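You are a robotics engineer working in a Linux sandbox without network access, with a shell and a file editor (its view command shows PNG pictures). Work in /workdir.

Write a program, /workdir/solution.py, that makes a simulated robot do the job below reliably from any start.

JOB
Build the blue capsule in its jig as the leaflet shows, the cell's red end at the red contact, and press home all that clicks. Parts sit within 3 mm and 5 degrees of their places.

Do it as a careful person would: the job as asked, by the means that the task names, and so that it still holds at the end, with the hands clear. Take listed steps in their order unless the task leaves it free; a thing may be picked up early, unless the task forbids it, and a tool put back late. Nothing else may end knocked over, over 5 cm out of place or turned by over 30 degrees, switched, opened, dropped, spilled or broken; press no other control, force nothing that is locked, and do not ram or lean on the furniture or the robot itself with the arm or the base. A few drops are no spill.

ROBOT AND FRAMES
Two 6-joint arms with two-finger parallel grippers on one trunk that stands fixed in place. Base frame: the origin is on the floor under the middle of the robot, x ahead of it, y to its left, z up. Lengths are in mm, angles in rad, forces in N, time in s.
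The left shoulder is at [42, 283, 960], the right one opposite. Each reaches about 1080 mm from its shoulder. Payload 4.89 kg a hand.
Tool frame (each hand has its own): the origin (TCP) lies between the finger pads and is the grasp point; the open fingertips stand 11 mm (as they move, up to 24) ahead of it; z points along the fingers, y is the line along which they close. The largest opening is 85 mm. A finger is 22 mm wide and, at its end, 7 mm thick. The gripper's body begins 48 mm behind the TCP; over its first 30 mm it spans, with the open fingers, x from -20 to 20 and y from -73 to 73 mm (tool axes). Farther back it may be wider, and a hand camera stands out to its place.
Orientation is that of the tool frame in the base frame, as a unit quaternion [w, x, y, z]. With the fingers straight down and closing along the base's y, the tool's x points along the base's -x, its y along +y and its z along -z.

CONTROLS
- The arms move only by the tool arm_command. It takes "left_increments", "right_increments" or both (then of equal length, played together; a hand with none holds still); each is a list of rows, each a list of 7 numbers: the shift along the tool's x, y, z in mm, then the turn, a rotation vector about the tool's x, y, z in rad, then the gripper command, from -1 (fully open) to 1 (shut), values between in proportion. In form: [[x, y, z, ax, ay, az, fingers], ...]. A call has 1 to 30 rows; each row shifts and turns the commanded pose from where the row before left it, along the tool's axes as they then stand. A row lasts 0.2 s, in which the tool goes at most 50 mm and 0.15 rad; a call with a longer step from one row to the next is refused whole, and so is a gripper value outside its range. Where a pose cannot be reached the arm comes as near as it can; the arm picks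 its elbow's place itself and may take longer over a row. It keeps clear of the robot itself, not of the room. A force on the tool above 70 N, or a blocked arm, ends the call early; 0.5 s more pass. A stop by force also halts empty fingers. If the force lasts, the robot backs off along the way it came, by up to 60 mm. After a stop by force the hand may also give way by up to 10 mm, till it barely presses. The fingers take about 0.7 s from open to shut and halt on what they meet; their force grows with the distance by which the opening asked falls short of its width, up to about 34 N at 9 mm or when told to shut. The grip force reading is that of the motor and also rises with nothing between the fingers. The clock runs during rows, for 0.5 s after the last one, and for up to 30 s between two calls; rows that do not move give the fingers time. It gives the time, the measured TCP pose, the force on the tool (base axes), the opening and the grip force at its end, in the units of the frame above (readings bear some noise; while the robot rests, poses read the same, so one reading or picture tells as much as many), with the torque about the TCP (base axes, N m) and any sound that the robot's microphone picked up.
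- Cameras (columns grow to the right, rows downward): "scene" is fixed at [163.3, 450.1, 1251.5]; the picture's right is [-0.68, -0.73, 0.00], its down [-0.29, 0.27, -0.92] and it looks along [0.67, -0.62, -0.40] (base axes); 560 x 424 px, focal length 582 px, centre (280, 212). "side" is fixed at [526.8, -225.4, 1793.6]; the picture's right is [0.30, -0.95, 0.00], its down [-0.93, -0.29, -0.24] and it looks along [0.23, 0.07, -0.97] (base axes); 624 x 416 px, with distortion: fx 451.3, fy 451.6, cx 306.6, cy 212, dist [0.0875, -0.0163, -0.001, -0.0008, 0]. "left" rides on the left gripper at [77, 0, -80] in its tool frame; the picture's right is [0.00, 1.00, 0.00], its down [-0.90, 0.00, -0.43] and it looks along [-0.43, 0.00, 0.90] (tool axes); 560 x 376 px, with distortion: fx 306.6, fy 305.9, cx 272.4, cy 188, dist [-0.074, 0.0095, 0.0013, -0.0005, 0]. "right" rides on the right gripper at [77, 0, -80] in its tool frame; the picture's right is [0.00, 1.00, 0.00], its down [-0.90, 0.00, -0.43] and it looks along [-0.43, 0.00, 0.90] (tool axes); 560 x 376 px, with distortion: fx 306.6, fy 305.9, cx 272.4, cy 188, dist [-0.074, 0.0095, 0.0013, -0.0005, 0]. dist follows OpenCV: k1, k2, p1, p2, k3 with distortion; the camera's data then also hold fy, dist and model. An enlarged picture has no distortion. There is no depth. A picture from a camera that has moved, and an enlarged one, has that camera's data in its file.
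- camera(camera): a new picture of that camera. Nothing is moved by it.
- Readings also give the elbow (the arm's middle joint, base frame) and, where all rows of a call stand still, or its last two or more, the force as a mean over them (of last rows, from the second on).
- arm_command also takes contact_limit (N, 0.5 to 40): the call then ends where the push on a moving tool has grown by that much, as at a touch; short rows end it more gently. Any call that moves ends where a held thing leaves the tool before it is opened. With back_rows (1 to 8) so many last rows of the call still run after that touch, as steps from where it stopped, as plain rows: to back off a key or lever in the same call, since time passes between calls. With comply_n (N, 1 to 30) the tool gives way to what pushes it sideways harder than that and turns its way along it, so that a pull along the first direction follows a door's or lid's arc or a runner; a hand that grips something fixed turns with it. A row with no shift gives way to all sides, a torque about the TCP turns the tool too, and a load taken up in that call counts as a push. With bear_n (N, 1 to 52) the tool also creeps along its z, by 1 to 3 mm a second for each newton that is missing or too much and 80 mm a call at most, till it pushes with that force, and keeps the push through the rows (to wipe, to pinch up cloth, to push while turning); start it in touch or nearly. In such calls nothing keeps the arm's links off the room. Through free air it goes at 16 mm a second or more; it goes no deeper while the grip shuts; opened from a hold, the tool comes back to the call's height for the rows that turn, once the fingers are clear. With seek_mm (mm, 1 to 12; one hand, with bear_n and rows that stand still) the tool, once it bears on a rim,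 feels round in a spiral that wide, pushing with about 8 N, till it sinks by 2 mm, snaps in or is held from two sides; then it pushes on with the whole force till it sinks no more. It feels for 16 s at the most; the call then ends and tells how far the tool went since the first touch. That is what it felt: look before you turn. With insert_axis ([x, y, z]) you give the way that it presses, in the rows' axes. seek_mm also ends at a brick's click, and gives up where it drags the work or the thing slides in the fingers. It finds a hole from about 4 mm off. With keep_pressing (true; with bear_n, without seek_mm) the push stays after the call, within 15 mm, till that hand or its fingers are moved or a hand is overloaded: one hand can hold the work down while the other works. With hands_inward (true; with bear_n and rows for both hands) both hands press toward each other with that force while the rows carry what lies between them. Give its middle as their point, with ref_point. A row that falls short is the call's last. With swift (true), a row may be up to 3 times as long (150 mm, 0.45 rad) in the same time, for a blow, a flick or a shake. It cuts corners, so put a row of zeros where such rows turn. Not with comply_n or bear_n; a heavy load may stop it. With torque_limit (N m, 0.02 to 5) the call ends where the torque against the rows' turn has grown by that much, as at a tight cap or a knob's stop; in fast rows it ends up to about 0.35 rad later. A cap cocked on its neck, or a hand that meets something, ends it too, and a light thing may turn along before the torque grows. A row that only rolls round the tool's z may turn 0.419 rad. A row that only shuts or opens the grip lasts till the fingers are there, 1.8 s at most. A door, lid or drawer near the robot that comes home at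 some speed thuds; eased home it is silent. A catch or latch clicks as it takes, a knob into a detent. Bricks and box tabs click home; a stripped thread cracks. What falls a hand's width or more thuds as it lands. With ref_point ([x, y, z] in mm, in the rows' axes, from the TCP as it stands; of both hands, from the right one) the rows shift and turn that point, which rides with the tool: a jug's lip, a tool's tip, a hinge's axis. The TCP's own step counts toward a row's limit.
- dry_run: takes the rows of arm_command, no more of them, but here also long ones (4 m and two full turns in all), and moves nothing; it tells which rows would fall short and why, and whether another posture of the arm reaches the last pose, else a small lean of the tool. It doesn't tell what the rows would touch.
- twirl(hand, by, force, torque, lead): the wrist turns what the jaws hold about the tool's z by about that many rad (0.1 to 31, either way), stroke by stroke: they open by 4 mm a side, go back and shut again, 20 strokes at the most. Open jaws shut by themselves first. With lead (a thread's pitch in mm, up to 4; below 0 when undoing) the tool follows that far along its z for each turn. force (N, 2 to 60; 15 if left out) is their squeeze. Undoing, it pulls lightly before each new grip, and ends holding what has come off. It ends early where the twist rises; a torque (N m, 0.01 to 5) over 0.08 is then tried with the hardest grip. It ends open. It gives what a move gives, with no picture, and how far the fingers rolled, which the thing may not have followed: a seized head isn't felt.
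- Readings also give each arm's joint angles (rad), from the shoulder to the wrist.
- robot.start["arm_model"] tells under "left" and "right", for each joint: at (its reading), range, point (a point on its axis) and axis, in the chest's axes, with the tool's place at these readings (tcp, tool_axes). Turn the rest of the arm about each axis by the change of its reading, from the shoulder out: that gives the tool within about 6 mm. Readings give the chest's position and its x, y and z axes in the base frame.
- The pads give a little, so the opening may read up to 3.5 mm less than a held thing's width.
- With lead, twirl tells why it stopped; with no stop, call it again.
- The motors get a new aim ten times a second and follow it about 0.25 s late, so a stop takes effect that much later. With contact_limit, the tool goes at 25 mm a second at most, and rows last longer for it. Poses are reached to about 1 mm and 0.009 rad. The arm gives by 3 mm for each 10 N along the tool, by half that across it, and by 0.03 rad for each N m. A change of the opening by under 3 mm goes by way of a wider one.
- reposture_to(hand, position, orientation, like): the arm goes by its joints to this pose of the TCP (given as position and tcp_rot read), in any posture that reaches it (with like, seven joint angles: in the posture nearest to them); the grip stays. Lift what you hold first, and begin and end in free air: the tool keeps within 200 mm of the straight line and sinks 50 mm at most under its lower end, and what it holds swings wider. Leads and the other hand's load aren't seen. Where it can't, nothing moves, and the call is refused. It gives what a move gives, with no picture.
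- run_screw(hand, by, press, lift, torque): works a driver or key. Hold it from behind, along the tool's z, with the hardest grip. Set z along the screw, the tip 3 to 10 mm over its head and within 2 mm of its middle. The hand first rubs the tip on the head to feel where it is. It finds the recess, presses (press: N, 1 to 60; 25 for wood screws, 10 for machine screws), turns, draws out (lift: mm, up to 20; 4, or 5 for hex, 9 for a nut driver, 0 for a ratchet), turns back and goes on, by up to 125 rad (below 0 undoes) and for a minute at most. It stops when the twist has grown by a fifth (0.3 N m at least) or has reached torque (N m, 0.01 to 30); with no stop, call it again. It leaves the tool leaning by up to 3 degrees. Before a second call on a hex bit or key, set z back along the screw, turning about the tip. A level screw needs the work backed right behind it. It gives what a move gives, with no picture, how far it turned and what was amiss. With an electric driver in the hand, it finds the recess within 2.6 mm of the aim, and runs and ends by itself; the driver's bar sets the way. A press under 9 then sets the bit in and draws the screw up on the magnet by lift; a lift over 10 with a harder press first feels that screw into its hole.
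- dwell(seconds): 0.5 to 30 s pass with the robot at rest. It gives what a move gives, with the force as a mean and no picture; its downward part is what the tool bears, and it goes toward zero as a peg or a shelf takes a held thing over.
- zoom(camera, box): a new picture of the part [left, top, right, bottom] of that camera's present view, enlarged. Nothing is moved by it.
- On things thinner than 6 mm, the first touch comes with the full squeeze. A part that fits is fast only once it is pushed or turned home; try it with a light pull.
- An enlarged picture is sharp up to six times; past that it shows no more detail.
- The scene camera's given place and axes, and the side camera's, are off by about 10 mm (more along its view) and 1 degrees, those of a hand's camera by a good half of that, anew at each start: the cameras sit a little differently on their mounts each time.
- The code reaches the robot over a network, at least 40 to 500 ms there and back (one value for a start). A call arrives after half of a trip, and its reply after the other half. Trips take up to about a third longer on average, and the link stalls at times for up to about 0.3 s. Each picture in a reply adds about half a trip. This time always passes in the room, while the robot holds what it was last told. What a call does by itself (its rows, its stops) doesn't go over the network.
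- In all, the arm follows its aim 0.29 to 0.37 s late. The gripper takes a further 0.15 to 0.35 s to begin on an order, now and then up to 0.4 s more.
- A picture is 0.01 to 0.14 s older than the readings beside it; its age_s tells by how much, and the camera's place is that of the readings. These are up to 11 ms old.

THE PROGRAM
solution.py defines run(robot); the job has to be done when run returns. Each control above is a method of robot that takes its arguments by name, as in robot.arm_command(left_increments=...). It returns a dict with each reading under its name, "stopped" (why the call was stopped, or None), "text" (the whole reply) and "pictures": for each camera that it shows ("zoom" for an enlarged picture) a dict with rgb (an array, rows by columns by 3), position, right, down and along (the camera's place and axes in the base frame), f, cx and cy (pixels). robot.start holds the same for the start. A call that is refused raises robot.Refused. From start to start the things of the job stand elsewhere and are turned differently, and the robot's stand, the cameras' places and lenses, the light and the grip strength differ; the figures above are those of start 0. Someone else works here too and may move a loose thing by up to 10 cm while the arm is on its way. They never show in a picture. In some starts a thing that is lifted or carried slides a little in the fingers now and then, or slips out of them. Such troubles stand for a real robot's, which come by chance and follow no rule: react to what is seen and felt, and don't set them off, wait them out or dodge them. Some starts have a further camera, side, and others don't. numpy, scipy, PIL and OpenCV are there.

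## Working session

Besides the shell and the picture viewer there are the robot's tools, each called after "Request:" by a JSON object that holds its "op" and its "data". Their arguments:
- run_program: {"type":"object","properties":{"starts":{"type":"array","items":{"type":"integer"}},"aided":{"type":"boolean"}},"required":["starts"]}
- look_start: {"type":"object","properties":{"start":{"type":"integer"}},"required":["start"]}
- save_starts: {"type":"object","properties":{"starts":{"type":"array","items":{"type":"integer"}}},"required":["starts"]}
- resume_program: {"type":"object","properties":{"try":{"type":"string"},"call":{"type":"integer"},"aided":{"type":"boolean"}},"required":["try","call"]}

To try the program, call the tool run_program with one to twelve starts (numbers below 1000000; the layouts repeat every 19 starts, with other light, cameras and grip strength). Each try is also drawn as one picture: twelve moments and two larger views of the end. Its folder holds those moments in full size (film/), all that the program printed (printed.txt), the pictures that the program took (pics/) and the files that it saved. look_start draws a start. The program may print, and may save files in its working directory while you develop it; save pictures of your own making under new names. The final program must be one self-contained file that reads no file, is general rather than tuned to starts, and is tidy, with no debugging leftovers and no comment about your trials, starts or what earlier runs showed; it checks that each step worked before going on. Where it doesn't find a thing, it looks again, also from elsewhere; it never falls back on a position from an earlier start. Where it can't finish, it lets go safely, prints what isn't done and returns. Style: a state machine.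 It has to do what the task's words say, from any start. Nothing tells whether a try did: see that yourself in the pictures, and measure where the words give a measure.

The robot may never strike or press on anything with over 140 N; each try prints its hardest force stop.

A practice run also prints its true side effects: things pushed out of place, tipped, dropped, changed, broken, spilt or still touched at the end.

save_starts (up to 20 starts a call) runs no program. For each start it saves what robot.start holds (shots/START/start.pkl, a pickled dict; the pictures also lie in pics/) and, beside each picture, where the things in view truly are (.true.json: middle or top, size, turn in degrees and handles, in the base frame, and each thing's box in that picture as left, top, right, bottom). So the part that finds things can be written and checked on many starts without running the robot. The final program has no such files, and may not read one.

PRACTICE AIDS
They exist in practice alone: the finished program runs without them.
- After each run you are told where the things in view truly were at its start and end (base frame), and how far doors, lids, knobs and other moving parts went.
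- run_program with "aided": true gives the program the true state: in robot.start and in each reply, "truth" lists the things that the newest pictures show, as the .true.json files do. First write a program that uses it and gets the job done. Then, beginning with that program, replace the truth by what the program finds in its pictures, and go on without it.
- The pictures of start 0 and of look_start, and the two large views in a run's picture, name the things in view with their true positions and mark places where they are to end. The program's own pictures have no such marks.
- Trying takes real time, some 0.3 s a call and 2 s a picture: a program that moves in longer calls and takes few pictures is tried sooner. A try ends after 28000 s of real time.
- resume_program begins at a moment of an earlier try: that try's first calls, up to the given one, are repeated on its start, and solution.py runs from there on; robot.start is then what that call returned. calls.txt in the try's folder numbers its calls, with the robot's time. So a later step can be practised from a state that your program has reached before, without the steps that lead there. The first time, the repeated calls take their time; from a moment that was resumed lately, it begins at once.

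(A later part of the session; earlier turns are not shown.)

```bash
cd /workdir; cp dev/clean_v3.py solution.py; wc -l src/*.py; diff -ru dev/src_v3 src | head -500
```

```text
   110 src/10_geometry.py
   166 src/20_shapes.py
   100 src/25_models.py
    64 src/27_gripper.py
   148 src/28_kinds.py
   340 src/30_vision.py
    80 src/35_recognise.py
   178 src/40_arm.py
    70 src/45_bench.py
   123 src/50_hand.py
   198 src/55_scout.py
   100 src/60_grasping.py
   188 src/65_handling.py
    18 src/68_steps.py
   547 src/70_job.py
  2430 total
diff -ru dev/src_v3/28_kinds.py src/28_kinds.py
--- dev/src_v3/28_kinds.py	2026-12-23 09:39:56.780384506 +0000
+++ src/28_kinds.py	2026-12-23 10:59:08.427667586 +0000
@@ -100,20 +100,23 @@
 
     def rough_grasps(self, at):
         """Grips from above across a thing as it lies. It may turn in them, so they only serve to move it."""
-        yaw, lean, slope, side, depth = grid(around(24), [0, -0.4, 0.4, -0.8, 0.8], [0, -0.25, 0.25],
-                                             np.linspace(-0.5, 0.5, 5), [-1, 2, 5])
-        tools = (inverse(at) @ pose(apply(at, np.array(self.hold.centre)), turn(yaw[:, None] * Z))
-                 @ pose(side[:, None] * self.shape.radius * X) @ spin(lean[:, None] * Y) @ spin(slope[:, None] * X)
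-                 @ pose(axes=axes_from(Y, -Z)) @ pose(depth[:, None] * Z))
+        yaw, lean, slope, side, depth = grid(around(24), np.linspace(-0.9, 0.9, 7), [0, -0.25, 0.25],
+                                             np.linspace(-1, 1, 9), [-1, 2, 5])
+        tools = (pose(apply(at, np.array(self.hold.centre)), turn(yaw[:, None] * Z))
+                 @ pose(side[:, None] * (6 + 0.4 * self.shape.radius) * X) @ spin(lean[:, None] * Y)
+                 @ spin(slope[:, None] * X) @ pose(axes=axes_from(Y, -Z)) @ pose(depth[:, None] * Z))
+        floor = apply(at, self.shape.corners)[:, 2].min() + 2.5 + PAD_HALF_WIDTH * np.abs(np.sin(lean))
+        lift = np.maximum(floor - tools[:, 2, 3], 0)
+        tools = inverse(at) @ shifted(tools, lift[:, None] * Z)
         x, y, z = apply(inverse(tools), self.shape.probes).transpose(2, 0, 1)
         passed = (np.abs(x) < PAD_HALF_WIDTH + 1 + 15 * np.abs(lean[:, None])) & (z < 1)
         low, high = np.where(passed, y, 0).min(1), np.where(passed, y, 0).max(1)
         bite = np.minimum(PAD_HALF_WIDTH - np.abs(x), -z).max(1)
         widths = np.where(bite > 5, 3 * np.ceil((high - low) / 3), np.inf)
         wedge = np.ptp(np.where(passed & (x > -2), y, 0), axis=1) - np.ptp(np.where(passed & (x < 2), y, 0), axis=1)
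-        costs = (1.5 * np.abs(side) + 0.3 * (5 - depth) + 3 * np.abs(slope) + 0.4 * np.abs(wedge)
-                 + 4 * np.log(widths / widths.min()))
-        for width in np.unique(widths[widths < 55]):
+        costs = (0.5 * np.abs(side) + 1.5 * side ** 2 + 0.3 * (5 - depth + lift) + 3 * np.abs(slope)
+                 + 0.4 * np.abs(wedge) + 4 * np.log(widths / widths.min()))
+        for width in np.unique(widths[widths < 75]):
             same = np.flatnonzero(widths == width)
             centred = tools[same] @ pose((low + high)[same, None] / 2 * Y - tip_length(width) * Z)
             clear = self.clears(centred, width + 4)
diff -ru dev/src_v3/65_handling.py src/65_handling.py
--- dev/src_v3/65_handling.py	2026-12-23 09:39:56.780463416 +0000
+++ src/65_handling.py	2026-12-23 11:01:21.168727504 +0000
@@ -1,9 +1,14 @@
 # ------------------------------------------------------------------------ handling parts
 
+Stroke = collections.namedtuple("Stroke", "tool way length gap side")
+
+
 def poking(points, axes):
-    """Tool poses with these axes at which the shut fingertips stand 3 mm over these points."""
-    tools = pose(points - axes[..., 2] * tip_length(0), axes)
-    return shifted(tools, (points[..., 2] + 3 - apply(tools, fingertip_points(0, 30))[..., 2].min(1))[:, None] * Z)
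+    """Tool poses with these axes at which the lowest end of the shut fingertips stands 3 mm over these points."""
+    tips = fingertip_points(0, 30) @ axes.transpose(0, 2, 1)
+    lowest = tips[..., 2].min(1)
+    weights = np.exp((lowest[:, None] - tips[..., 2]) / 6)[..., None]
+    return pose(points - np.c_[(weights * tips[..., :2]).sum(1) / weights.sum(1), lowest - 3], axes)
 
 
 class Fitter(Hand):
@@ -135,38 +140,49 @@
         log('    press', force, apply(self.at, fingertip_points(0, 30))[:, 2].min()-point[2], 'F', self.force)
         self.move(shifted(above, 10 * Z), step=6)
 
-    def rake(self, thing):
-        """Slides a thing along a clear way, best toward the robot, with the shut fingertips behind it."""
-        bench, shape, outward = self.bench, thing.kind.shape, azimuth_of(thing.middle - self.base)
-        heading, gap, side = grid(np.linspace(-1.5, 1.5, 9), np.arange(6, 40, 4), np.linspace(-0.6, 0.6, 5))
-        ways, spread = -direction(outward + heading), apply(thing.at, shape.probes[::3])
-        aims = (thing.middle - 0.3 * (thing.middle[2] - thing.lowest) * Z
-                + shape.radius * side[:, None] * np.cross(Z, ways))
+    def best_stroke(self, thing):
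+        """How to slide a thing along a clear way, best toward the robot, with the shut fingertips; None if it can't.
+
+        They begin a gap behind it or, where there is no room for that, with no gap on top of it.
+        """
+        bench, outward = self.bench, azimuth_of(thing.middle - self.base)
+        heading, gap, side = grid(np.linspace(-1.5, 1.5, 9), np.r_[0, 6:31:4], np.linspace(-0.6, 0.6, 7))
+        ways, spread = -direction(outward + heading), apply(thing.at, thing.kind.shape.probes[::3])
+        breadths = np.ptp(np.cross(Z, ways) @ spread.T, axis=1)
+        aims = ([*thing.middle[:2], thing.lowest + 0.09 * thing.kind.shape.radius]
+                + (side * breadths / 2)[:, None] * np.cross(Z, ways))
         in_line = np.abs(np.cross(ways[:, None], spread - aims[:, None])[..., 2]) < 8
-        behind = np.where(in_line, dot(aims[:, None] - spread, ways[:, None]), 0).max(1) + gap
+        aims -= (np.where(in_line, dot(aims[:, None] - spread, ways[:, None]), 0).max(1) + gap)[:, None] * ways
+        aims[gap == 0] = *thing.middle[:2], bench.terrain().heights(thing.middle, 2)
         veer, slant = grid([-1.4, -0.7, 0, 0.7, 1.4], [0.4, 0.6, 0.8])
         leans = axes_from(direction(outward + np.pi / 2), np.r_[[-Z], direction(outward + veer, np.pi - slant)])
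         line, lean, roll = grid(np.arange(len(aims)), np.arange(len(leans)), np.linspace(-2.8, 2.8, 5))
-        tools = poking((aims - behind[:, None] * ways)[line], leans[lean] @ turn(roll[:, None] * Z))
+        tools = poking(aims[line], leans[lean] @ turn(roll[:, None] * Z))
         heading, gap, side, ways = heading[line], gap[line], side[line], ways[line]
-        costs = stance_costs(self, tools, [0], bench.terrain()) + 0.05 * gap + 7 * side ** 2
+        costs = stance_costs(self, tools, [0], bench.terrain()) + np.where(gap, 0.05 * gap, 9) + 7 * side ** 2
         free = np.lexsort((costs, heading)).reshape(9, -1)[:, :300].ravel()  # the cheapest for each heading
-        terrain, strokes, free = bench.terrain(but=[thing]), np.zeros(len(tools)), free[np.isfinite(costs[free])]
+        terrain, strokes = bench.terrain(but=[thing]), np.zeros(len(tools))
         spread = spread[terrain.heights(spread, 8) < thing.lowest + 4]
+        free = free[np.isfinite(costs[free]) & (len(spread) > 0)]
         for stroke in range(10, 81, 10):
             shifts = stroke * ways[free]
             free = free[np.isfinite(stance_costs(self, shifted(tools[free], shifts), [0], terrain))
-                        & (terrain.heights(spread + shifts[:, None], 8) < thing.lowest + 4).all(1)
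+                        & (terrain.heights(spread + shifts[:, None], 4) < thing.lowest + 4).all(1)
                         & bench.bears(thing.middle + shifts)]
             strokes[free] = stroke
         costs += np.where(strokes >= 30, -(1 + 4 * np.cos(heading)) * strokes / 80, np.inf)
         if not np.isfinite(costs.min()):
-            bench.things.remove(thing)
-            raise Trouble(f"there is no way to take the {thing.kind.name}")
-        tool, way, stroke, side = (each[costs.argmin()] for each in (tools, ways, strokes, side))
-        log('  rake', costs.min(), way, stroke, gap[costs.argmin()], lean[costs.argmin()], roll[costs.argmin()], side)
-        self.travel(shifted(tool, 30 * Z), 0)
-        if self.approach(tool[:3, 3], 4):
-            self.feel(stroke * way, 6, step=5)
-            thing.at = shifted(thing.at, way * max(way @ (self.at - tool)[:3, 3] - 8, 0) / (1 + 3 * side ** 2))
-        self.move(shifted(self.aim, 30 * Z - 5 * way), step=6)
+            return None
+        log('  rake', costs.min(), *(each[costs.argmin()] for each in (ways, strokes, gap, lean, roll, side)))
+        return Stroke(*(each[costs.argmin()] for each in (tools, ways, strokes, gap, side)))
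+
+    def rake(self, thing, stroke):
+        """Slides a thing, and guesses where it then lies."""
+        self.travel(shifted(stroke.tool, 30 * Z), 0)
+        if self.approach(stroke.tool[:3, 3], 4):
+            if not stroke.gap and self.feel(-7 * Z, 2, step=1):
+                self.follow([shifted(self.aim, -1.5 * Z)])
+            self.feel(stroke.length * stroke.way, 6, step=5)
+            slid = max(stroke.way @ (self.at - stroke.tool)[:3, 3] - 8, 0)
+            thing.at = shifted(thing.at, stroke.way * slid / (1 + 3 * stroke.side ** 2 if stroke.gap else 2))
+        self.move(shifted(self.aim, 30 * Z - 5 * stroke.way), step=6)
diff -ru dev/src_v3/68_steps.py src/68_steps.py
--- dev/src_v3/68_steps.py	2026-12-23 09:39:56.780451496 +0000
+++ src/68_steps.py	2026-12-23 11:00:13.017602516 +0000
@@ -2,17 +2,17 @@
 
 # A part's seat is given in its base's frame. It first meets its guides depth mm above the seat.
 # It is eased into them with the touch, and pushed home with the force at most, both in N.
-# One that clicks has points to press on, along its base.
-Step = collections.namedtuple("Step", "kind base seat depth touch force press_points", defaults=[()])
+# One that clicks has points to press on, along its base; till then it may stand proud by so many mm.
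+Step = collections.namedtuple("Step", "kind base seat depth touch force press_points proud", defaults=[(), 1.5])
 STEPS = [
-    Step(CELL, LOWER_SHELL, shifted(CELL.rest, [-56.45, 0, 15]), 18.0, 8, 24, [0]),
+    Step(CELL, LOWER_SHELL, shifted(CELL.rest, [-56.45, 0, 15]), 18.0, 8, 24, [0], 7.5),
     Step(SENSOR, LOWER_SHELL, pose([SENSOR_X, 0, FLOOR_Z]), 10.9, 7, 12),
     Step(CARTRIDGE, LOWER_SHELL, pose([CARTRIDGE_X, 0, FLOOR_Z]), 10.9, 7, 12),
     *(Step(BUFFER, LOWER_SHELL, pose([x, 0, FLOOR_Z]), 44.1, 10, 15) for x in (-POST_X, POST_X)),
     Step(BOARD, LOWER_SHELL, pose([-23, 0, PILLAR_Z]), 5.5, 4, 7),
-    Step(BEEPER, BOARD, pose([*BEEPER_SOCKET, SOCKET_Z - 5.8]), 5.8, 6, 18, [0]),
-    Step(RADIO, BOARD, pose([*RADIO_SOCKET, SOCKET_Z - 5.9]), 5.9, 6, 18, [0]),
-    Step(UPPER_SHELL, LOWER_SHELL, pose([0, 0, RIM_Z]), 5.4, 8, 30, [-55, 55]),
-    *(Step(PIN, UPPER_SHELL, pose([x, 0, 26 - 13.2]), 13.2, 6, 25, [0]) for x in (-POST_X, POST_X)),
-    Step(BUNG, UPPER_SHELL, pose([0, 0, 26 - 5.57]), 5.57, 14, 25, [0]),
+    Step(BEEPER, BOARD, pose([*BEEPER_SOCKET, SOCKET_Z - 5.8]), 5.8, 6, 18, [0], 4.8),
+    Step(RADIO, BOARD, pose([*RADIO_SOCKET, SOCKET_Z - 5.9]), 5.9, 6, 18, [0], 4.8),
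+    Step(UPPER_SHELL, LOWER_SHELL, pose([0, 0, RIM_Z]), 5.4, 8, 30, [-55, 55], 4.8),
+    *(Step(PIN, UPPER_SHELL, pose([x, 0, 26 - 13.2]), 13.2, 6, 25, [0], 7.5) for x in (-POST_X, POST_X)),
+    Step(BUNG, UPPER_SHELL, pose([0, 0, 26 - 5.57]), 5.57, 14, 25, [0], 4.8),
 ]
diff -ru dev/src_v3/70_job.py src/70_job.py
--- dev/src_v3/70_job.py	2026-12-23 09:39:56.780477116 +0000
+++ src/70_job.py	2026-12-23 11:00:33.874537233 +0000
@@ -1,9 +1,8 @@
 # ----------------------------------------------------------------------------- the job
 
-MOST_TROUBLES, MOST_SEARCHES, MOST_FERRIES = 10, 8, 8  # in one step
+MOST_TROUBLES, MOST_SEARCHES, MOST_FERRIES, MOST_PRESSES = 10, 11, 8, 3  # in one step
 MOST_STATES = 500  # in the whole job
 HOVER_HEIGHT = 20.0
-UNPRESSED_HEIGHT = 4.8  # how high above its seat a part may stand that only lacks its click
 ANY_YAW, CROSSWISE = around(16), around(16)[3:6]
 ON_SIDE = spin(direction(around(4)) * np.pi / 2)
 NUDGES = np.r_[np.zeros((1, 3)), 0.9 * direction(around(4)), 1.5 * direction(around(4) + np.pi / 4)]
@@ -21,12 +20,12 @@
         self.shell = None
         self.scans = 0
         self.done = [None] * len(STEPS)  # for each step, the part that it has put in its place
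+        self.dropped = set()  # the kinds of part that have slipped out of the fingers
         self.part = self.plan = self.hand = None
         self.begin_step()
 
     def begin_step(self):
-        self.troubles = self.searches = self.ferries = 0
-        self.clicked = self.dropped = False
+        self.troubles = self.searches = self.ferries = self.presses = 0
         self.misses = []  # places where the part was expected but not found
 
     def look_round(self):
@@ -164,7 +163,7 @@
         kind = self.step.kind
         shift, twist = kind.offset(at, kind.nearest(self.seat, at, by_sight=True))
         tilt = angle_between(at[:3, 2], kind.nearest(self.seat, at)[:3, 2])
-        return length(shift[:2]) < 2.2 and -2 < shift[2] < height and tilt < 0.05 + 0.02 * height and twist < 0.3
+        return length(shift[:2]) < 2.5 and -2 < shift[2] < height and tilt < 0.05 + 0.02 * height and twist < 0.3
 
     def next_step(self):
         if all(self.done):
@@ -180,16 +179,17 @@
         self.searches += 1
         if self.searches > MOST_SEARCHES:
             return self.give_up
+        if self.searches % 4 == 3 and self.step.kind in self.dropped:
+            return self.search_shell
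         if not self.misses or self.searches % 2 == 0:
             return self.survey
-        if self.searches % 4 == 3 and self.dropped:
-            return self.search_shell
         middle = np.clip(self.misses[-1][:2], WORK_AREA[0] + 170, WORK_AREA[1] - 170)
         self.take_stock(self.panoramas(middle + [[-190], [190]], middle[[1, 1]]))
         return self.next_step
 
     def search_shell(self):
         places = apply(self.shell.at, np.array([[x, 0, RIM_Z] for x in (-60, 0, 60)]))
+        places[:, 2] = np.maximum(places[:, 2], self.bench.terrain().heights(places, 8))
         self.part = best_of(self.close_look(place, 35) for place in places)
         self.bench.things.append(self.part)
         return self.locate
@@ -199,7 +199,7 @@
 
     def sunk_share(self, thing):
         """How much of the upper shell, or of what goes into it, would lie where there is no room for it."""
-        if UPPER_SHELL not in (self.step.kind, self.step.base) or self.seated(thing.at, UNPRESSED_HEIGHT):
+        if UPPER_SHELL not in (self.step.kind, self.step.base) or self.seated(thing.at, self.step.proud):
             return 0
         points = apply(thing.at, thing.kind.shape.probes)
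         return np.mean(points[:, 2] < self.bench.terrain(but=[self.part, self.bench.leaflet]).heights(points, 0) - 2)
@@ -223,15 +223,18 @@
         part, step = self.part, self.step
         seen = self.close_look(part.middle, doubt)
         enough = 0.58 - self.searches * (0.06 if self.over_shell(seen.middle, 5) else 0.025)
-        if seen.grade < 0.35 or seen.grade < enough and not self.seated(seen.at):
+        mere_hole = any(overlap(seen, thing) for thing in self.bench.things if thing.kind in BLOCKS)
+        if seen.grade < 0.35 or mere_hole or seen.grade < enough and not self.seated(seen.at, max(step.proud, 2)):
             self.bench.things.remove(part)
             self.misses.append(part.middle)
             return self.search
         part.at, part.grade = seen.at, seen.grade
         self.forget_mistaken(part)
-        if step.press_points and not self.clicked and self.seated(part.at, UNPRESSED_HEIGHT):
+        if self.seated(part.at) and (self.presses or not step.press_points):
+            return self.tick_off
+        if step.press_points and self.presses < MOST_PRESSES and self.seated(part.at, step.proud):
             return self.press_home
-        return self.tick_off if self.seated(part.at) else self.choose_grasp
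+        return self.choose_grasp
 
     def choose_grasp(self):
         """Plans to fit the part at once, or first to put it down where and how it is easier to take."""
@@ -274,10 +277,14 @@
 
     def draw_near(self):
         """Slides a part that can't be gripped where it lies."""
-        hand = self.nearest_hand(self.part.middle)
-        hand.other.park()
+        hand, part = self.nearest_hand(self.part.middle), self.part
         self.ferries += 1
-        hand.rake(self.part)
+        stroke = hand.best_stroke(part)
+        if not stroke:
+            self.bench.things.remove(part)
+            raise Trouble(f"there is no way to take the {part.kind.name}")
+        hand.other.park()
+        hand.rake(part, stroke)
         return self.look_again
 
     def pick(self):
@@ -445,21 +452,22 @@
         for force in (step.touch, 0.6 * step.force, step.force):
             if height > 0.9 or step.press_points and not hand.clicked:
                 height = hand.lower(goal, force, 1 + height / 25)
-        if height > (2.5 if step.press_points else 1.5):
+        if height > min(step.proud, 2.5) and not self.seated(hand.load_at, step.proud):
             raise Trouble(f"the {step.kind.name} sticks {height:.0f} mm above its seat")
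-        self.clicked = hand.clicked
+        self.presses = int(hand.clicked)
         hand.release()
-        if step.press_points and not self.clicked:
-            return self.press_home
-        return self.tick_off if self.clicked and self.seated(self.part.at) else self.check
+        if self.presses and self.seated(self.part.at):
+            return self.tick_off
+        return self.press_home if step.press_points and not self.presses else self.check
 
     def press_home(self):
+        """Presses on a part that stands in its guides, a little harder each time."""
         part = self.part
+        self.presses += 1
         for along in self.step.press_points:
             point = part.middle + along * self.shell.at[:3, 0]
             point[2] = self.bench.terrain().heights(point, 4)
-            self.hand.press(point, self.step.force + 6)
-        self.clicked = True
+            self.hand.press(point, min(self.step.force + 2 + 4 * self.presses, 40))
         return self.check
 
     def check(self):
@@ -489,7 +497,7 @@
                 part, hand.load.at, hand.load = hand.load, hand.load_at, None
                 part.at = shifted(part.at, (self.bench.terrain().heights(part.middle, 0) + 8 - part.middle[2]) * Z)
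                 self.bench.things.append(part)
-                self.dropped = True
+                self.dropped.add(part.kind)
                 return self.look_again if part.kind is self.step.kind else self.next_step
             if hand.load:
                 due = hand.load.kind is self.step.kind and self.plan.goal is None
```

```bash
cd /workdir; cat src/70_job.py
```

```text
# ----------------------------------------------------------------------------- the job

MOST_TROUBLES, MOST_SEARCHES, MOST_FERRIES, MOST_PRESSES = 10, 11, 8, 3  # in one step
MOST_STATES = 500  # in the whole job
HOVER_HEIGHT = 20.0
ANY_YAW, CROSSWISE = around(16), around(16)[3:6]
ON_SIDE = spin(direction(around(4)) * np.pi / 2)
NUDGES = np.r_[np.zeros((1, 3)), 0.9 * direction(around(4)), 1.5 * direction(around(4) + np.pi / 4)]


class Job:
    """The state machine. Each state is a method that gives the state to go on with."""

    def __init__(self, robot):
        self.bench = Bench()
        self.mishaps = Trouble, robot.Refused, ValueError, IndexError, cv2.error  # the last three: unusable pictures
        self.hands = self.right, self.left = [Fitter(robot, name, self.bench) for name in ("right", "left")]
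        self.right.other, self.left.other = self.left, self.right
        self.overviews = {}
        self.shell = None
        self.scans = 0
        self.done = [None] * len(STEPS)  # for each step, the part that it has put in its place
        self.dropped = set()  # the kinds of part that have slipped out of the fingers
        self.part = self.plan = self.hand = None
        self.begin_step()

    def begin_step(self):
        self.troubles = self.searches = self.ferries = self.presses = 0
        self.misses = []  # places where the part was expected but not found

    def look_round(self):
        """Finds the table's colour, the leaflet and, roughly, the lower shell in its jig."""
        bench = self.bench
        middle = np.r_[WORK_AREA.mean(0), bench.level] + 55
        for hand in self.hands:
            hand.park()
        for hand in self.hands[::-1]:
            hand.other.park()
            views = self.overviews[hand] = []
            for eye in np.array([[470, -330, 1200], [470, -130, 1200]]) * hand.mirror:
                camera = pose(eye, axes_from(Z, middle - eye) @ CAMERA_AIMS[0])
                hand.travel(camera @ inverse(CAMERA_MOUNT), FULL_OPENING)
                views.append(hand.look(middle, 620))
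            hand.camera.table_colour = table_colour(views, bench.level)
            for view in views:
                view.gauge_exposure()
        self.place_leaflet()
        bench.screen(views, middle, np.inf)
        shells = [recognise(LOWER_SHELL, views, view.on_level(pixel, bench.level + 25), 30, -np.inf)
                  for view in views for pixel in blobs(view, "blue", 4000, 30000, bench.level)]
        for shell in shells:
            shell.grade = min(shell.grade, fitted(JIG, views, shell.at).grade + 0.25)
        if not shells or best_of(shells).grade < 0.35:
            raise Trouble("the jig is not in sight")
        self.shell = Thing(LOWER_SHELL, best_of(shells).at)
        return self.calibrate

    def place_leaflet(self):
        points = np.concatenate([stereo_points(*views) for views in self.overviews.values()])
        self.bench.leaflet = leaflet_shape(points, self.bench.level)

    def calibrate(self):
        """Fits each camera's seat on its hand, and the shell's pose, to views from all round."""
        bench, shell = self.bench, self.shell
        for hand in self.hands:
            bench.things = [shell, Thing(JIG, shell.at)]
            hand.other.park()
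            views, readings = [], []
            for roll, distance in ((0, 210), (1.2, 300), (2.4, 220), (2.4, 400), (0, 280), (-1.2, 220),
                                   (-2.4, 300), (-2.4, 200), (0, 380)):
                hand.go_and_see(shell.middle, [distance, distance + 90], lambda tools, sights: (
                    np.abs(hand.angles(tools)[3] - roll) + sameness(sights, views, shell.middle)))
                views.append(hand.look(shell.middle, 190))
                readings.append(hand.at)
            cameras = [hand.camera]
            at, _ = refine(SHELL_HULL, views, shell.at, (28, 22, 17, 13, 10, 7, 5, 3), cameras=cameras)
            at = best_of(fitted(LOWER_SHELL, views, at @ half_turn, (3, 2, 1, 0.7), cameras=cameras)
                         for half_turn in spin(around(2)[:, None] * Z)).at
            at, support = refine(LOWER_SHELL.shape, views, at, (2, 1, 0.7, 0.5, 0.3, 0.3), cameras=cameras)
            if support < 0.55:
                hand.camera.error = pose()
                raise Trouble(f"the {hand.name} camera could not be calibrated")
            if hand is self.right:
                shell.at = pose(at[:3, 3], swing(at[:3, 2], Z) @ at[:3, :3])
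                bench.level = at[2, 3] + JIG.shape.corners[:, 2].min()
            hand.camera.offset += shell.middle - apply(at, LOWER_SHELL.shape.middle)
            hand.match_readings(views, readings)
            log('  calibrated', support, hand.bias - hand.camera.offset, hand.camera.offset, hand.camera.error[:3, 3], np.mean([v.tool[:3,3]-a[:3,3] for v,a in zip(views,readings)],0))
        self.place_leaflet()
        return self.survey

    def panoramas(self, area, lanes):
        """Views from above of overlapping strips of an area, one along each lane; from other places each time."""
        views = []
        for y in lanes:
            strip = np.c_[area[:, 0], np.clip([y - 225, y + 225], *area[:, 1])]
            middle = np.r_[strip.mean(0), self.bench.level + 10]
            hand = self.nearest_hand(middle)
            hand.other.park()
            wanted = direction(2.4 * self.scans, 0.4 * (self.scans > 0))
            hand.go_and_see(middle, [470, 410], lambda tools, sights: (
                2 * angle_between(sights, wanted) - np.abs(tools[:, 0, 1])
                + 3 * sameness(sights, views, middle, 0.4)), CAMERA_AIMS[:1])
            views.append(Panorama(hand, strip, self.bench.level))
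        self.scans += 1
        keep('pan', self, views)
        return views

    def nearest_hand(self, place):
        return min(self.hands, key=lambda hand: length(place - hand.base))

    def survey(self):
        """Finds the loose parts and the blocks all over the table."""
        bench = self.bench
        views = self.panoramas(WORK_AREA, np.linspace(WORK_AREA[1, 1] - 100, WORK_AREA[0, 1] + 100, 6))
        bench.things = bench.things[:2] + self.built
        self.take_stock(views)
        bench.extend_table()
        bench.unseen = 42.0
        return self.next_step

    def take_stock(self, views):
        """Adds to the known things those that are lacking and that the views show."""
        kinds = BLOCKS[::-1] + sorted(PARTS, key=lambda kind: -kind.shape.radius)
        for _ in range(3):
            forgotten = []
            for kind in kinds:
                wanted = (max(sum(step.kind is kind for step in STEPS), 1)
                          - sum(thing.kind is kind for thing in self.bench.things))
                barred = self.misses if kind is self.step.kind and self.searches % 3 else []
                for thing in sightings(self.bench, views, kind, wanted, barred) if wanted > 0 else []:
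                    self.bench.things.append(thing)
                    forgotten += self.forget_mistaken(thing)
            kinds = forgotten
        log('  stock', '; '.join(f'{t.kind.name} {t.middle.round()} {t.grade:.2f}' for t in self.bench.things[2:] if t not in self.built))

    def forget_mistaken(self, thing):
        """Forgets the loose parts that were thought to lie where this thing is. Gives their kinds."""
        mistaken = [other for other in self.bench.things if other is not thing and other.kind in PARTS
                    and other not in self.built and thing.kind in PARTS and overlap(thing, other)]
        self.bench.things = [other for other in self.bench.things if other not in mistaken]
        log('    forgot', [(t.kind.name, t.middle, t.grade) for t in mistaken], 'for', thing.kind.name, thing.middle, thing.grade) if mistaken else None
        return [other.kind for other in mistaken]

    @property
    def built(self):
        return [part for part in self.done if part]

    @property
    def step(self):
        return STEPS[self.done.index(None)]

    @property
    def base(self):
        return next(thing for thing in [self.shell] + self.built if thing.kind is self.step.base)

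    @property
    def seat(self):
        return self.base.at @ self.step.seat

    def seated(self, at, height=2.0):
        """Whether the part, at this pose, is in its seat or no higher than this above it."""
        kind = self.step.kind
        shift, twist = kind.offset(at, kind.nearest(self.seat, at, by_sight=True))
        tilt = angle_between(at[:3, 2], kind.nearest(self.seat, at)[:3, 2])
        return length(shift[:2]) < 2.5 and -2 < shift[2] < height and tilt < 0.05 + 0.02 * height and twist < 0.3

    def next_step(self):
        if all(self.done):
            return self.finish
        loose = [thing for thing in self.bench.things if thing.kind is self.step.kind and thing not in self.built]
        if not loose:
            return self.search
        self.part = min(loose, key=lambda thing: thing.middle @ self.base.at[:3, 0])
        return self.locate

    def search(self):
        """Looks for a missing part: round where it should have been, all over the table, and in the shell."""
        self.searches += 1
        if self.searches > MOST_SEARCHES:
            return self.give_up
        if self.searches % 4 == 3 and self.step.kind in self.dropped:
            return self.search_shell
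        if not self.misses or self.searches % 2 == 0:
            return self.survey
        middle = np.clip(self.misses[-1][:2], WORK_AREA[0] + 170, WORK_AREA[1] - 170)
        self.take_stock(self.panoramas(middle + [[-190], [190]], middle[[1, 1]]))
        return self.next_step

    def search_shell(self):
        places = apply(self.shell.at, np.array([[x, 0, RIM_Z] for x in (-60, 0, 60)]))
        places[:, 2] = np.maximum(places[:, 2], self.bench.terrain().heights(places, 8))
        self.part = best_of(self.close_look(place, 35) for place in places)
        self.bench.things.append(self.part)
        return self.locate

    def over_shell(self, place, margin):
        return (np.abs(apply(inverse(self.shell.at), place)) < SHELL_HULL.corners.max(0) + margin)[:2].all()

    def sunk_share(self, thing):
        """How much of the upper shell, or of what goes into it, would lie where there is no room for it."""
        if UPPER_SHELL not in (self.step.kind, self.step.base) or self.seated(thing.at, self.step.proud):
            return 0
        points = apply(thing.at, thing.kind.shape.probes)
        return np.mean(points[:, 2] < self.bench.terrain(but=[self.part, self.bench.leaflet]).heights(points, 0) - 2)

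    def close_look(self, place, doubt):
        """The best fit of the step's part within about doubt mm of a place."""
        bench, kind = self.bench, self.step.kind
        hand = self.hand = self.nearest_hand(place)
        hand.other.park()
        radius = kind.shape.radius + doubt
        views = bench.screen(hand.inspect(place, radius), place, radius, but=[self.part])
        for view in views:
            view.lights = SHADY if self.over_shell(place, doubt) else PLAIN
        seen = recognise(kind, views, place, doubt, bench.level, bench.terrain(but=[self.part]), self.sunk_share)
        log('  located', kind.name, pstr(seen.at), seen.grade, 'moved', seen.middle - place)
        shots('loc', views, [(kind.shape, seen.at)]); keep('loc', self, views)
        return seen

    def locate(self, doubt=14):
        """Sees how the part lies. The longer it has been sought, the poorer a likeness will do."""
        part, step = self.part, self.step
        seen = self.close_look(part.middle, doubt)
        enough = 0.58 - self.searches * (0.06 if self.over_shell(seen.middle, 5) else 0.025)
        mere_hole = any(overlap(seen, thing) for thing in self.bench.things if thing.kind in BLOCKS)
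        if seen.grade < 0.35 or mere_hole or seen.grade < enough and not self.seated(seen.at, max(step.proud, 2)):
            self.bench.things.remove(part)
            self.misses.append(part.middle)
            return self.search
        part.at, part.grade = seen.at, seen.grade
        self.forget_mistaken(part)
        if self.seated(part.at) and (self.presses or not step.press_points):
            return self.tick_off
        if step.press_points and self.presses < MOST_PRESSES and self.seated(part.at, step.proud):
            return self.press_home
        return self.choose_grasp

    def choose_grasp(self):
        """Plans to fit the part at once, or first to put it down where and how it is easier to take."""
        part, kind = self.part, self.part.kind
        tilt = kind.tilt(part.at)
        if self.ferries > MOST_FERRIES or kind is UPPER_SHELL and tilt > 2:  # it has no side to be turned over on
            return self.give_up
        plan = functools.partial(plan_carry, self.hands, self.bench.terrain(but=[part]))
        starts, seats = part.at @ kind.symmetries, shifted(self.seat, -Z) @ kind.symmetries

        def ferry(starts, ways_up, grasps, gaps=(0,), yaws=ANY_YAW):
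            """Where the fingers would meet the table first, the part is let go with one of these gaps under it."""
            for goals in self.resting_places(ways_up, yaws):
                plans = [plan(starts, shifted(goals, gap * Z), grasps) for gap in gaps]
                best = plans[np.argmin([each.cost + 0.4 * gap for each, gap in zip(plans, gaps)])]
                if best.hand:
                    return best
            return NO_PLAN

        self.plan = plan(starts, seats, kind.grasps)._replace(goal=None)
        at_best = plan(next(self.resting_places(kind.rest), starts), seats, kind.grasps)
        if self.plan.cost >= at_best.cost + 2 + 3 * self.ferries:
            upright = ferry(starts, kind.rest, kind.grasps)
            self.plan = upright if upright.cost < self.plan.cost + 1 else self.plan
        if not self.plan.hand and 1.1 < tilt < 2 and kind in (BEEPER, BUNG):
            self.plan = ferry(starts, kind.rest, kind.grasps, (2, 4, 6))
        if not self.plan.hand and tilt > 2:
            self.plan = ferry(starts, ON_SIDE @ kind.rest, kind.grasps + kind.odd_grasps, (0, 5, 10, 15))
        if not self.plan.hand:
            self.plan = ferry(starts[:1], pose(axes=part.at[:3, :3]), list(kind.rough_grasps(part.at)), yaws=CROSSWISE)
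        if not self.plan.hand:
            return self.draw_near
        log('  plan', self.plan.cost, 'best', at_best.cost, self.plan.hand.name, 'w', self.plan.width, 'tilt', np.degrees(angle_between(self.plan.pick[:3,2],-Z)), 'tip', apply(inverse(part.at)@self.plan.pick, Z*tip_length(self.plan.width)), '' if self.plan.goal is None else 'FERRY '+pstr(self.plan.goal))
        return self.pick

    def resting_places(self, ways_up, yaws=ANY_YAW):
        """Where the part may be put down; elsewhere once that has been done a few times."""
        first = self.ferries // 3 % 3
        return itertools.islice(resting_places(self.bench, self.hands, self.part, ways_up, yaws), first, first + 3)

    def draw_near(self):
        """Slides a part that can't be gripped where it lies."""
        hand, part = self.nearest_hand(self.part.middle), self.part
        self.ferries += 1
        stroke = hand.best_stroke(part)
        if not stroke:
            self.bench.things.remove(part)
            raise Trouble(f"there is no way to take the {part.kind.name}")
        hand.other.park()
        hand.rake(part, stroke)
        return self.look_again

    def pick(self):
        """Goes over the part, makes sure that it is still there, and takes it."""
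        part, plan = self.part, self.plan
        hand = self.hand = plan.hand
        hand.other.park()
        hand.travel(shifted(plan.pick, hand.clear_of(part, plan.pick)), plan.width + PICK_PLAY)
        radius = part.kind.shape.radius
        view, = self.bench.screen([hand.look(part.middle, 2 * radius + 25, SHADY)], part.middle, radius, [part])
        support = anchor(view, part.kind.shape, part.at)
        log('  hover support', support)
        if support < 0.35:
            raise Trouble(f"the {part.kind.name} is no longer where it was")
        hand.take(part, plan)
        log('  took', hand.opening, plan.width)
        if plan.goal is not None:
            return self.set_down
        return self.begin_fitting

    def begin_fitting(self):
        return self.find_legs if self.part.kind is BEEPER else self.carry

    def set_down(self):
        hand, goal = self.hand, self.plan.goal
        hand.other.park()
        hand.travel(hand.tool_for(shifted(goal, 12 * Z)))
        self.ferries += 1
        hand.lower(goal, 3, 1.5)
        hand.release(PICK_PLAY)
        return self.locate if self.part.kind is self.step.kind else self.next_step

    def put_aside(self):
        """Puts down a part that can't be fitted as it is held."""
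        hand, kind = self.hand, self.part.kind
        for ways_up in (kind.rest, ON_SIDE @ kind.rest, pose(axes=hand.load_at[:3, :3])):
            for goals in self.resting_places(ways_up):
                goal = hand.handiest(goals)
                if goal is not None:
                    self.plan = self.plan._replace(goal=goal)
                    return self.set_down
        raise Trouble(f"there is no place to put down the {kind.name}")

    def find_legs(self):
        """The beeper's legs hide under it, so it is turned round before the other camera."""
        hand, shape = self.hand, BEEPER.shape
        place = self.shell.middle - [40, np.copysign(170, self.shell.middle[1]), 0]  # beside the jig, far from the edge
        rolls = np.clip(hand.angles(hand.aim)[3], -1, 1) + np.array([-0.8, 0, 0.8])
        tools = hand.compose(place, *np.broadcast_arrays(-0.2, 0.9, rolls))
        spins, brightness = spin(around(120)[:, None] * Z / 2), []
        for tool in shifted(tools, (FLYING_HEIGHT - hand.headroom(tools, [hand.opening]).min()) * Z):
            hand.travel(tool)
            middle = apply(hand.load_at, shape.middle)
            if not brightness or not hand.other.faces(middle):
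                hand.other.go_and_see(middle, [230, 300, 380], lambda tools, sights: (
                    3 * np.abs(angle_between(sights, hand.load_at[:3, 2]) - 2.2)))
            views = [each.look(middle, 45) for each in (hand, hand.other)]
            hand.gauge_load(views)
            anchor(views[1], shape, hand.load_at)
            roots = views[1].pixels(apply(hand.load_at @ spins, LEG_ROOTS))
            brightness.append(views[1].tones(views[1].colours(roots))[..., 0].mean(1))
            log('    legs', ndimage.gaussian_filter1d(brightness[-1], 4, mode="wrap").argmax()*1.5, brightness[-1][::6].round(1)); keep('legs', self, views)
        brightness = ndimage.gaussian_filter1d(np.mean(brightness, 0), 4, mode="wrap")
        log('    legs', brightness.argmax()*1.5, np.ptp(brightness)); shots('legs', views, [(BEEPER.shape, hand.load_at @ spins[brightness.argmax()])])
        if np.ptp(brightness) < 0.3:
            raise Trouble("the beeper's legs are not in sight")
        hand.load.at = hand.load.at @ spins[brightness.argmax()]
        return self.carry

    def hover(self):
        """The tool pose that holds the part a little above its seat, turned the handiest way."""
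        hand, kind = self.hand, self.part.kind
        goal = hand.handiest(np.r_[[kind.nearest(self.seat, hand.load_at)], self.seat @ kind.symmetries])
        return None if goal is None else hand.tool_for(shifted(goal, (self.step.depth + HOVER_HEIGHT) * Z))

    def carry(self):
        """Brings the part over its seat, and the other hand's camera beside it."""
        hand, shape, hover = self.hand, self.part.kind.shape, self.hover()
        if hover is None:
            return self.put_aside
        hand.other.park()
        hand.travel(hover)
        distance, askew = max(210, 2.4 * shape.radius), 0.7 if shape.radius > 30 else 0.15
        hand.other.go_and_see(
            apply(hand.load_at, shape.middle) - 8 * Z, [distance, distance + 70, distance + 160],
            lambda tools, sights: (2 * np.abs(angle_between(sights, Z) - 1.1)
                                   + 3 * (np.abs(sights @ hand.at[:3, 1]) - askew) ** 2))
        return self.align

    def align(self):
        """Measures with both cameras how the part is held against its base, and sets it right."""
        hand, base, shape = self.hand, self.base, self.part.kind.shape
        for _ in range(3):
            middle = apply(hand.load_at, shape.middle)
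            views = [each.look(middle - 10 * Z, 1.6 * shape.radius + 55, SHADY) for each in (hand, hand.other)]
            keep('hand', self, views)
            for view in self.bench.screen(views, middle, 60, but=[base]):
                view.screens = np.r_[view.screens, apply(hand.load_at, shape.triangles)]
            if base.kind is BOARD:
                self.gauge_board(views)
            for view in views:
                anchor(view, base.kind.shape, base.at)
            hand.gauge_load(self.bench.screen(views, middle, shape.radius))
            shots('hand', views, [(shape, hand.load_at), (base.kind.shape, base.at)])
            if self.part.kind is BEEPER and legs_astray(views[1], hand.load_at):
                raise Trouble("the beeper module has turned in the fingers")
            hover = self.hover()
            if hover is None:
                return self.put_aside
            change = inverse(hand.aim) @ hover
            shift, twist = length(change[:3, 3]), length(rotvec(change[:3, :3]))
            if twist > 0.2:
                return self.carry
            hand.move(hover, step=10)
            if shift < 3 and twist < 0.06:
                return self.plug if base.kind is BOARD else self.insert
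        raise Trouble(f"the {self.part.kind.name} does not lie still in the fingers")

    def gauge_board(self, views):
        """The board has some play on its pegs. If it has left them, its step is to be done again."""
        board = self.base
        at, support = refine(BOARD.shape, views, board.at, (1.5, 1, 0.7, 0.4), (0.5, 0.5, 0.1, 0.002, 0.002, 0.02))
        log('    board', support, BOARD.offset(at, board.at))
        if support < 0.45:
            self.done[self.done.index(board)] = None
            raise Trouble("the logger board is not seen on its pegs")
        board.at = at

    def descend(self, shift):
        """Lowers the part to this far from its seat. Gives its pose in the seat."""
        hand = self.hand
        goal = self.part.kind.nearest(self.seat, hand.load_at)
        hand.clicked = False
        if not hand.approach(hand.tool_for(goal)[:3, 3] + shift, 4):
            raise Trouble(f"the {self.part.kind.name} met something over its seat")
        return goal

    def insert(self):
        """Feels the part into its guides with a light touch, a little to one side if it misses them."""
        hand, step = self.hand, self.step
        for nudge in NUDGES:
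            goal = self.descend(nudge + (step.depth + 1.5) * Z)
            if hand.creep(goal[2, 3] + step.depth - 1.8, step.touch):
                return self.push_home
            hand.move(hand.tool_for(shifted(goal, (step.depth + 7) * Z)), step=2)
        raise Trouble(f"the {step.kind.name} does not enter its guides")

    def plug(self):
        """Works a module's legs into their socket without drawing back, which would lift the board."""
        hand, step = self.hand, self.step
        goal = self.descend((step.depth + 2.7) * Z)
        hand.lower(goal, step.touch, 0.8)
        for _ in range(3):
            if not hand.clicked and hand.load_at[2, 3] > goal[2, 3] + step.depth - 1.8:
                hand.seek(12, 3)
        if hand.load_at[2, 3] > goal[2, 3] + step.depth - 1.5:
            raise Trouble(f"the {step.kind.name} does not enter its socket")
        return self.push_home

    def push_home(self):
        """Pushes the part down, harder by degrees, till it sits and has clicked if it should."""
        hand, step = self.hand, self.step
        goal = step.kind.nearest(self.seat, hand.load_at)
        height = hand.load_at[2, 3] - goal[2, 3]
        for force in (step.touch, 0.6 * step.force, step.force):
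            if height > 0.9 or step.press_points and not hand.clicked:
                height = hand.lower(goal, force, 1 + height / 25)
        if height > min(step.proud, 2.5) and not self.seated(hand.load_at, step.proud):
            raise Trouble(f"the {step.kind.name} sticks {height:.0f} mm above its seat")
        self.presses = int(hand.clicked)
        hand.release()
        if self.presses and self.seated(self.part.at):
            return self.tick_off
        return self.press_home if step.press_points and not self.presses else self.check

    def press_home(self):
        """Presses on a part that stands in its guides, a little harder each time."""
        part = self.part
        self.presses += 1
        for along in self.step.press_points:
            point = part.middle + along * self.shell.at[:3, 0]
            point[2] = self.bench.terrain().heights(point, 4)
            self.hand.press(point, min(self.step.force + 2 + 4 * self.presses, 40))
        return self.check

    def check(self):
        """Sees from both cameras whether the part sits in its seat."""
        part, radius = self.part, self.part.kind.shape.radius
        views = [hand.look(part.middle, 1.6 * radius + 45, SHADY) for hand in self.hands if hand.faces(part.middle)]
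        self.bench.screen(views, part.middle, radius, but=[part])
        seen = fitted(part.kind, views, part.at, (3, 2, 1.2, 0.7, 0.4))
        log('  seated?', seen.grade, part.kind.offset(seen.at, self.seat), self.seated(seen.at))
        shots('seat', views, [(part.kind.shape, seen.at)]); keep('seat', self, views)
        if seen.grade < 0.3 or not self.seated(seen.at):
            raise Trouble(f"the {part.kind.name} is not seen in its seat")
        part.at = seen.at
        return self.tick_off

    def tick_off(self):
        self.part.at, self.part.grade = self.seat, 1.0
        self.done[self.done.index(None)] = self.part
        self.begin_step()
        return self.next_step

    def recover(self):
        """Gets the hands clear after a trouble, and takes up the step from what is then the case."""
        for hand in self.hands:
            hand.back_off()
            if hand.load and not hand.holds():
                part, hand.load.at, hand.load = hand.load, hand.load_at, None
                part.at = shifted(part.at, (self.bench.terrain().heights(part.middle, 0) + 8 - part.middle[2]) * Z)
                self.bench.things.append(part)
                self.dropped.add(part.kind)
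                return self.look_again if part.kind is self.step.kind else self.next_step
            if hand.load:
                due = hand.load.kind is self.step.kind and self.plan.goal is None
                return self.begin_fitting if due and self.troubles % 3 else self.put_aside
        return self.next_step

    def look_again(self):
        """Looks for a part that has fallen or slid, round where it should have come to rest."""
        return self.locate(doubt=35)

    def give_up(self):
        """Says what is left to do, and puts down what is still in a hand."""
        print("Not done:", ", ".join(step.kind.name for step, part in zip(STEPS, self.done) if not part))
        for hand in self.hands:
            with contextlib.suppress(*self.mishaps):
                hand.back_off()
                if hand.holds():
                    self.put_aside()
                    self.set_down()
        return self.finish

    def finish(self):
        for hand in self.hands:
            try:
                hand.park()
            except self.mishaps as trouble:
                print(f"finish: {trouble}")

    def advance(self, state):
        """Carries out a state. Gives the next one, also after a trouble."""
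        try:
            return state()
        except self.mishaps as trouble:
            print(f"{state.__name__}: {trouble}")
            log('TROUBLE', trouble if isinstance(trouble, Trouble) else traceback.format_exc())
        self.troubles += 1
        if self.troubles > MOST_TROUBLES:
            return self.give_up
        return self.look_round if state in (self.look_round, self.calibrate) else self.recover


def run(robot):
    job = Job(robot)
    state, count = job.look_round, 0
    while state:
        count += 1
        state = job.advance(job.give_up if count == MOST_STATES else state)
```

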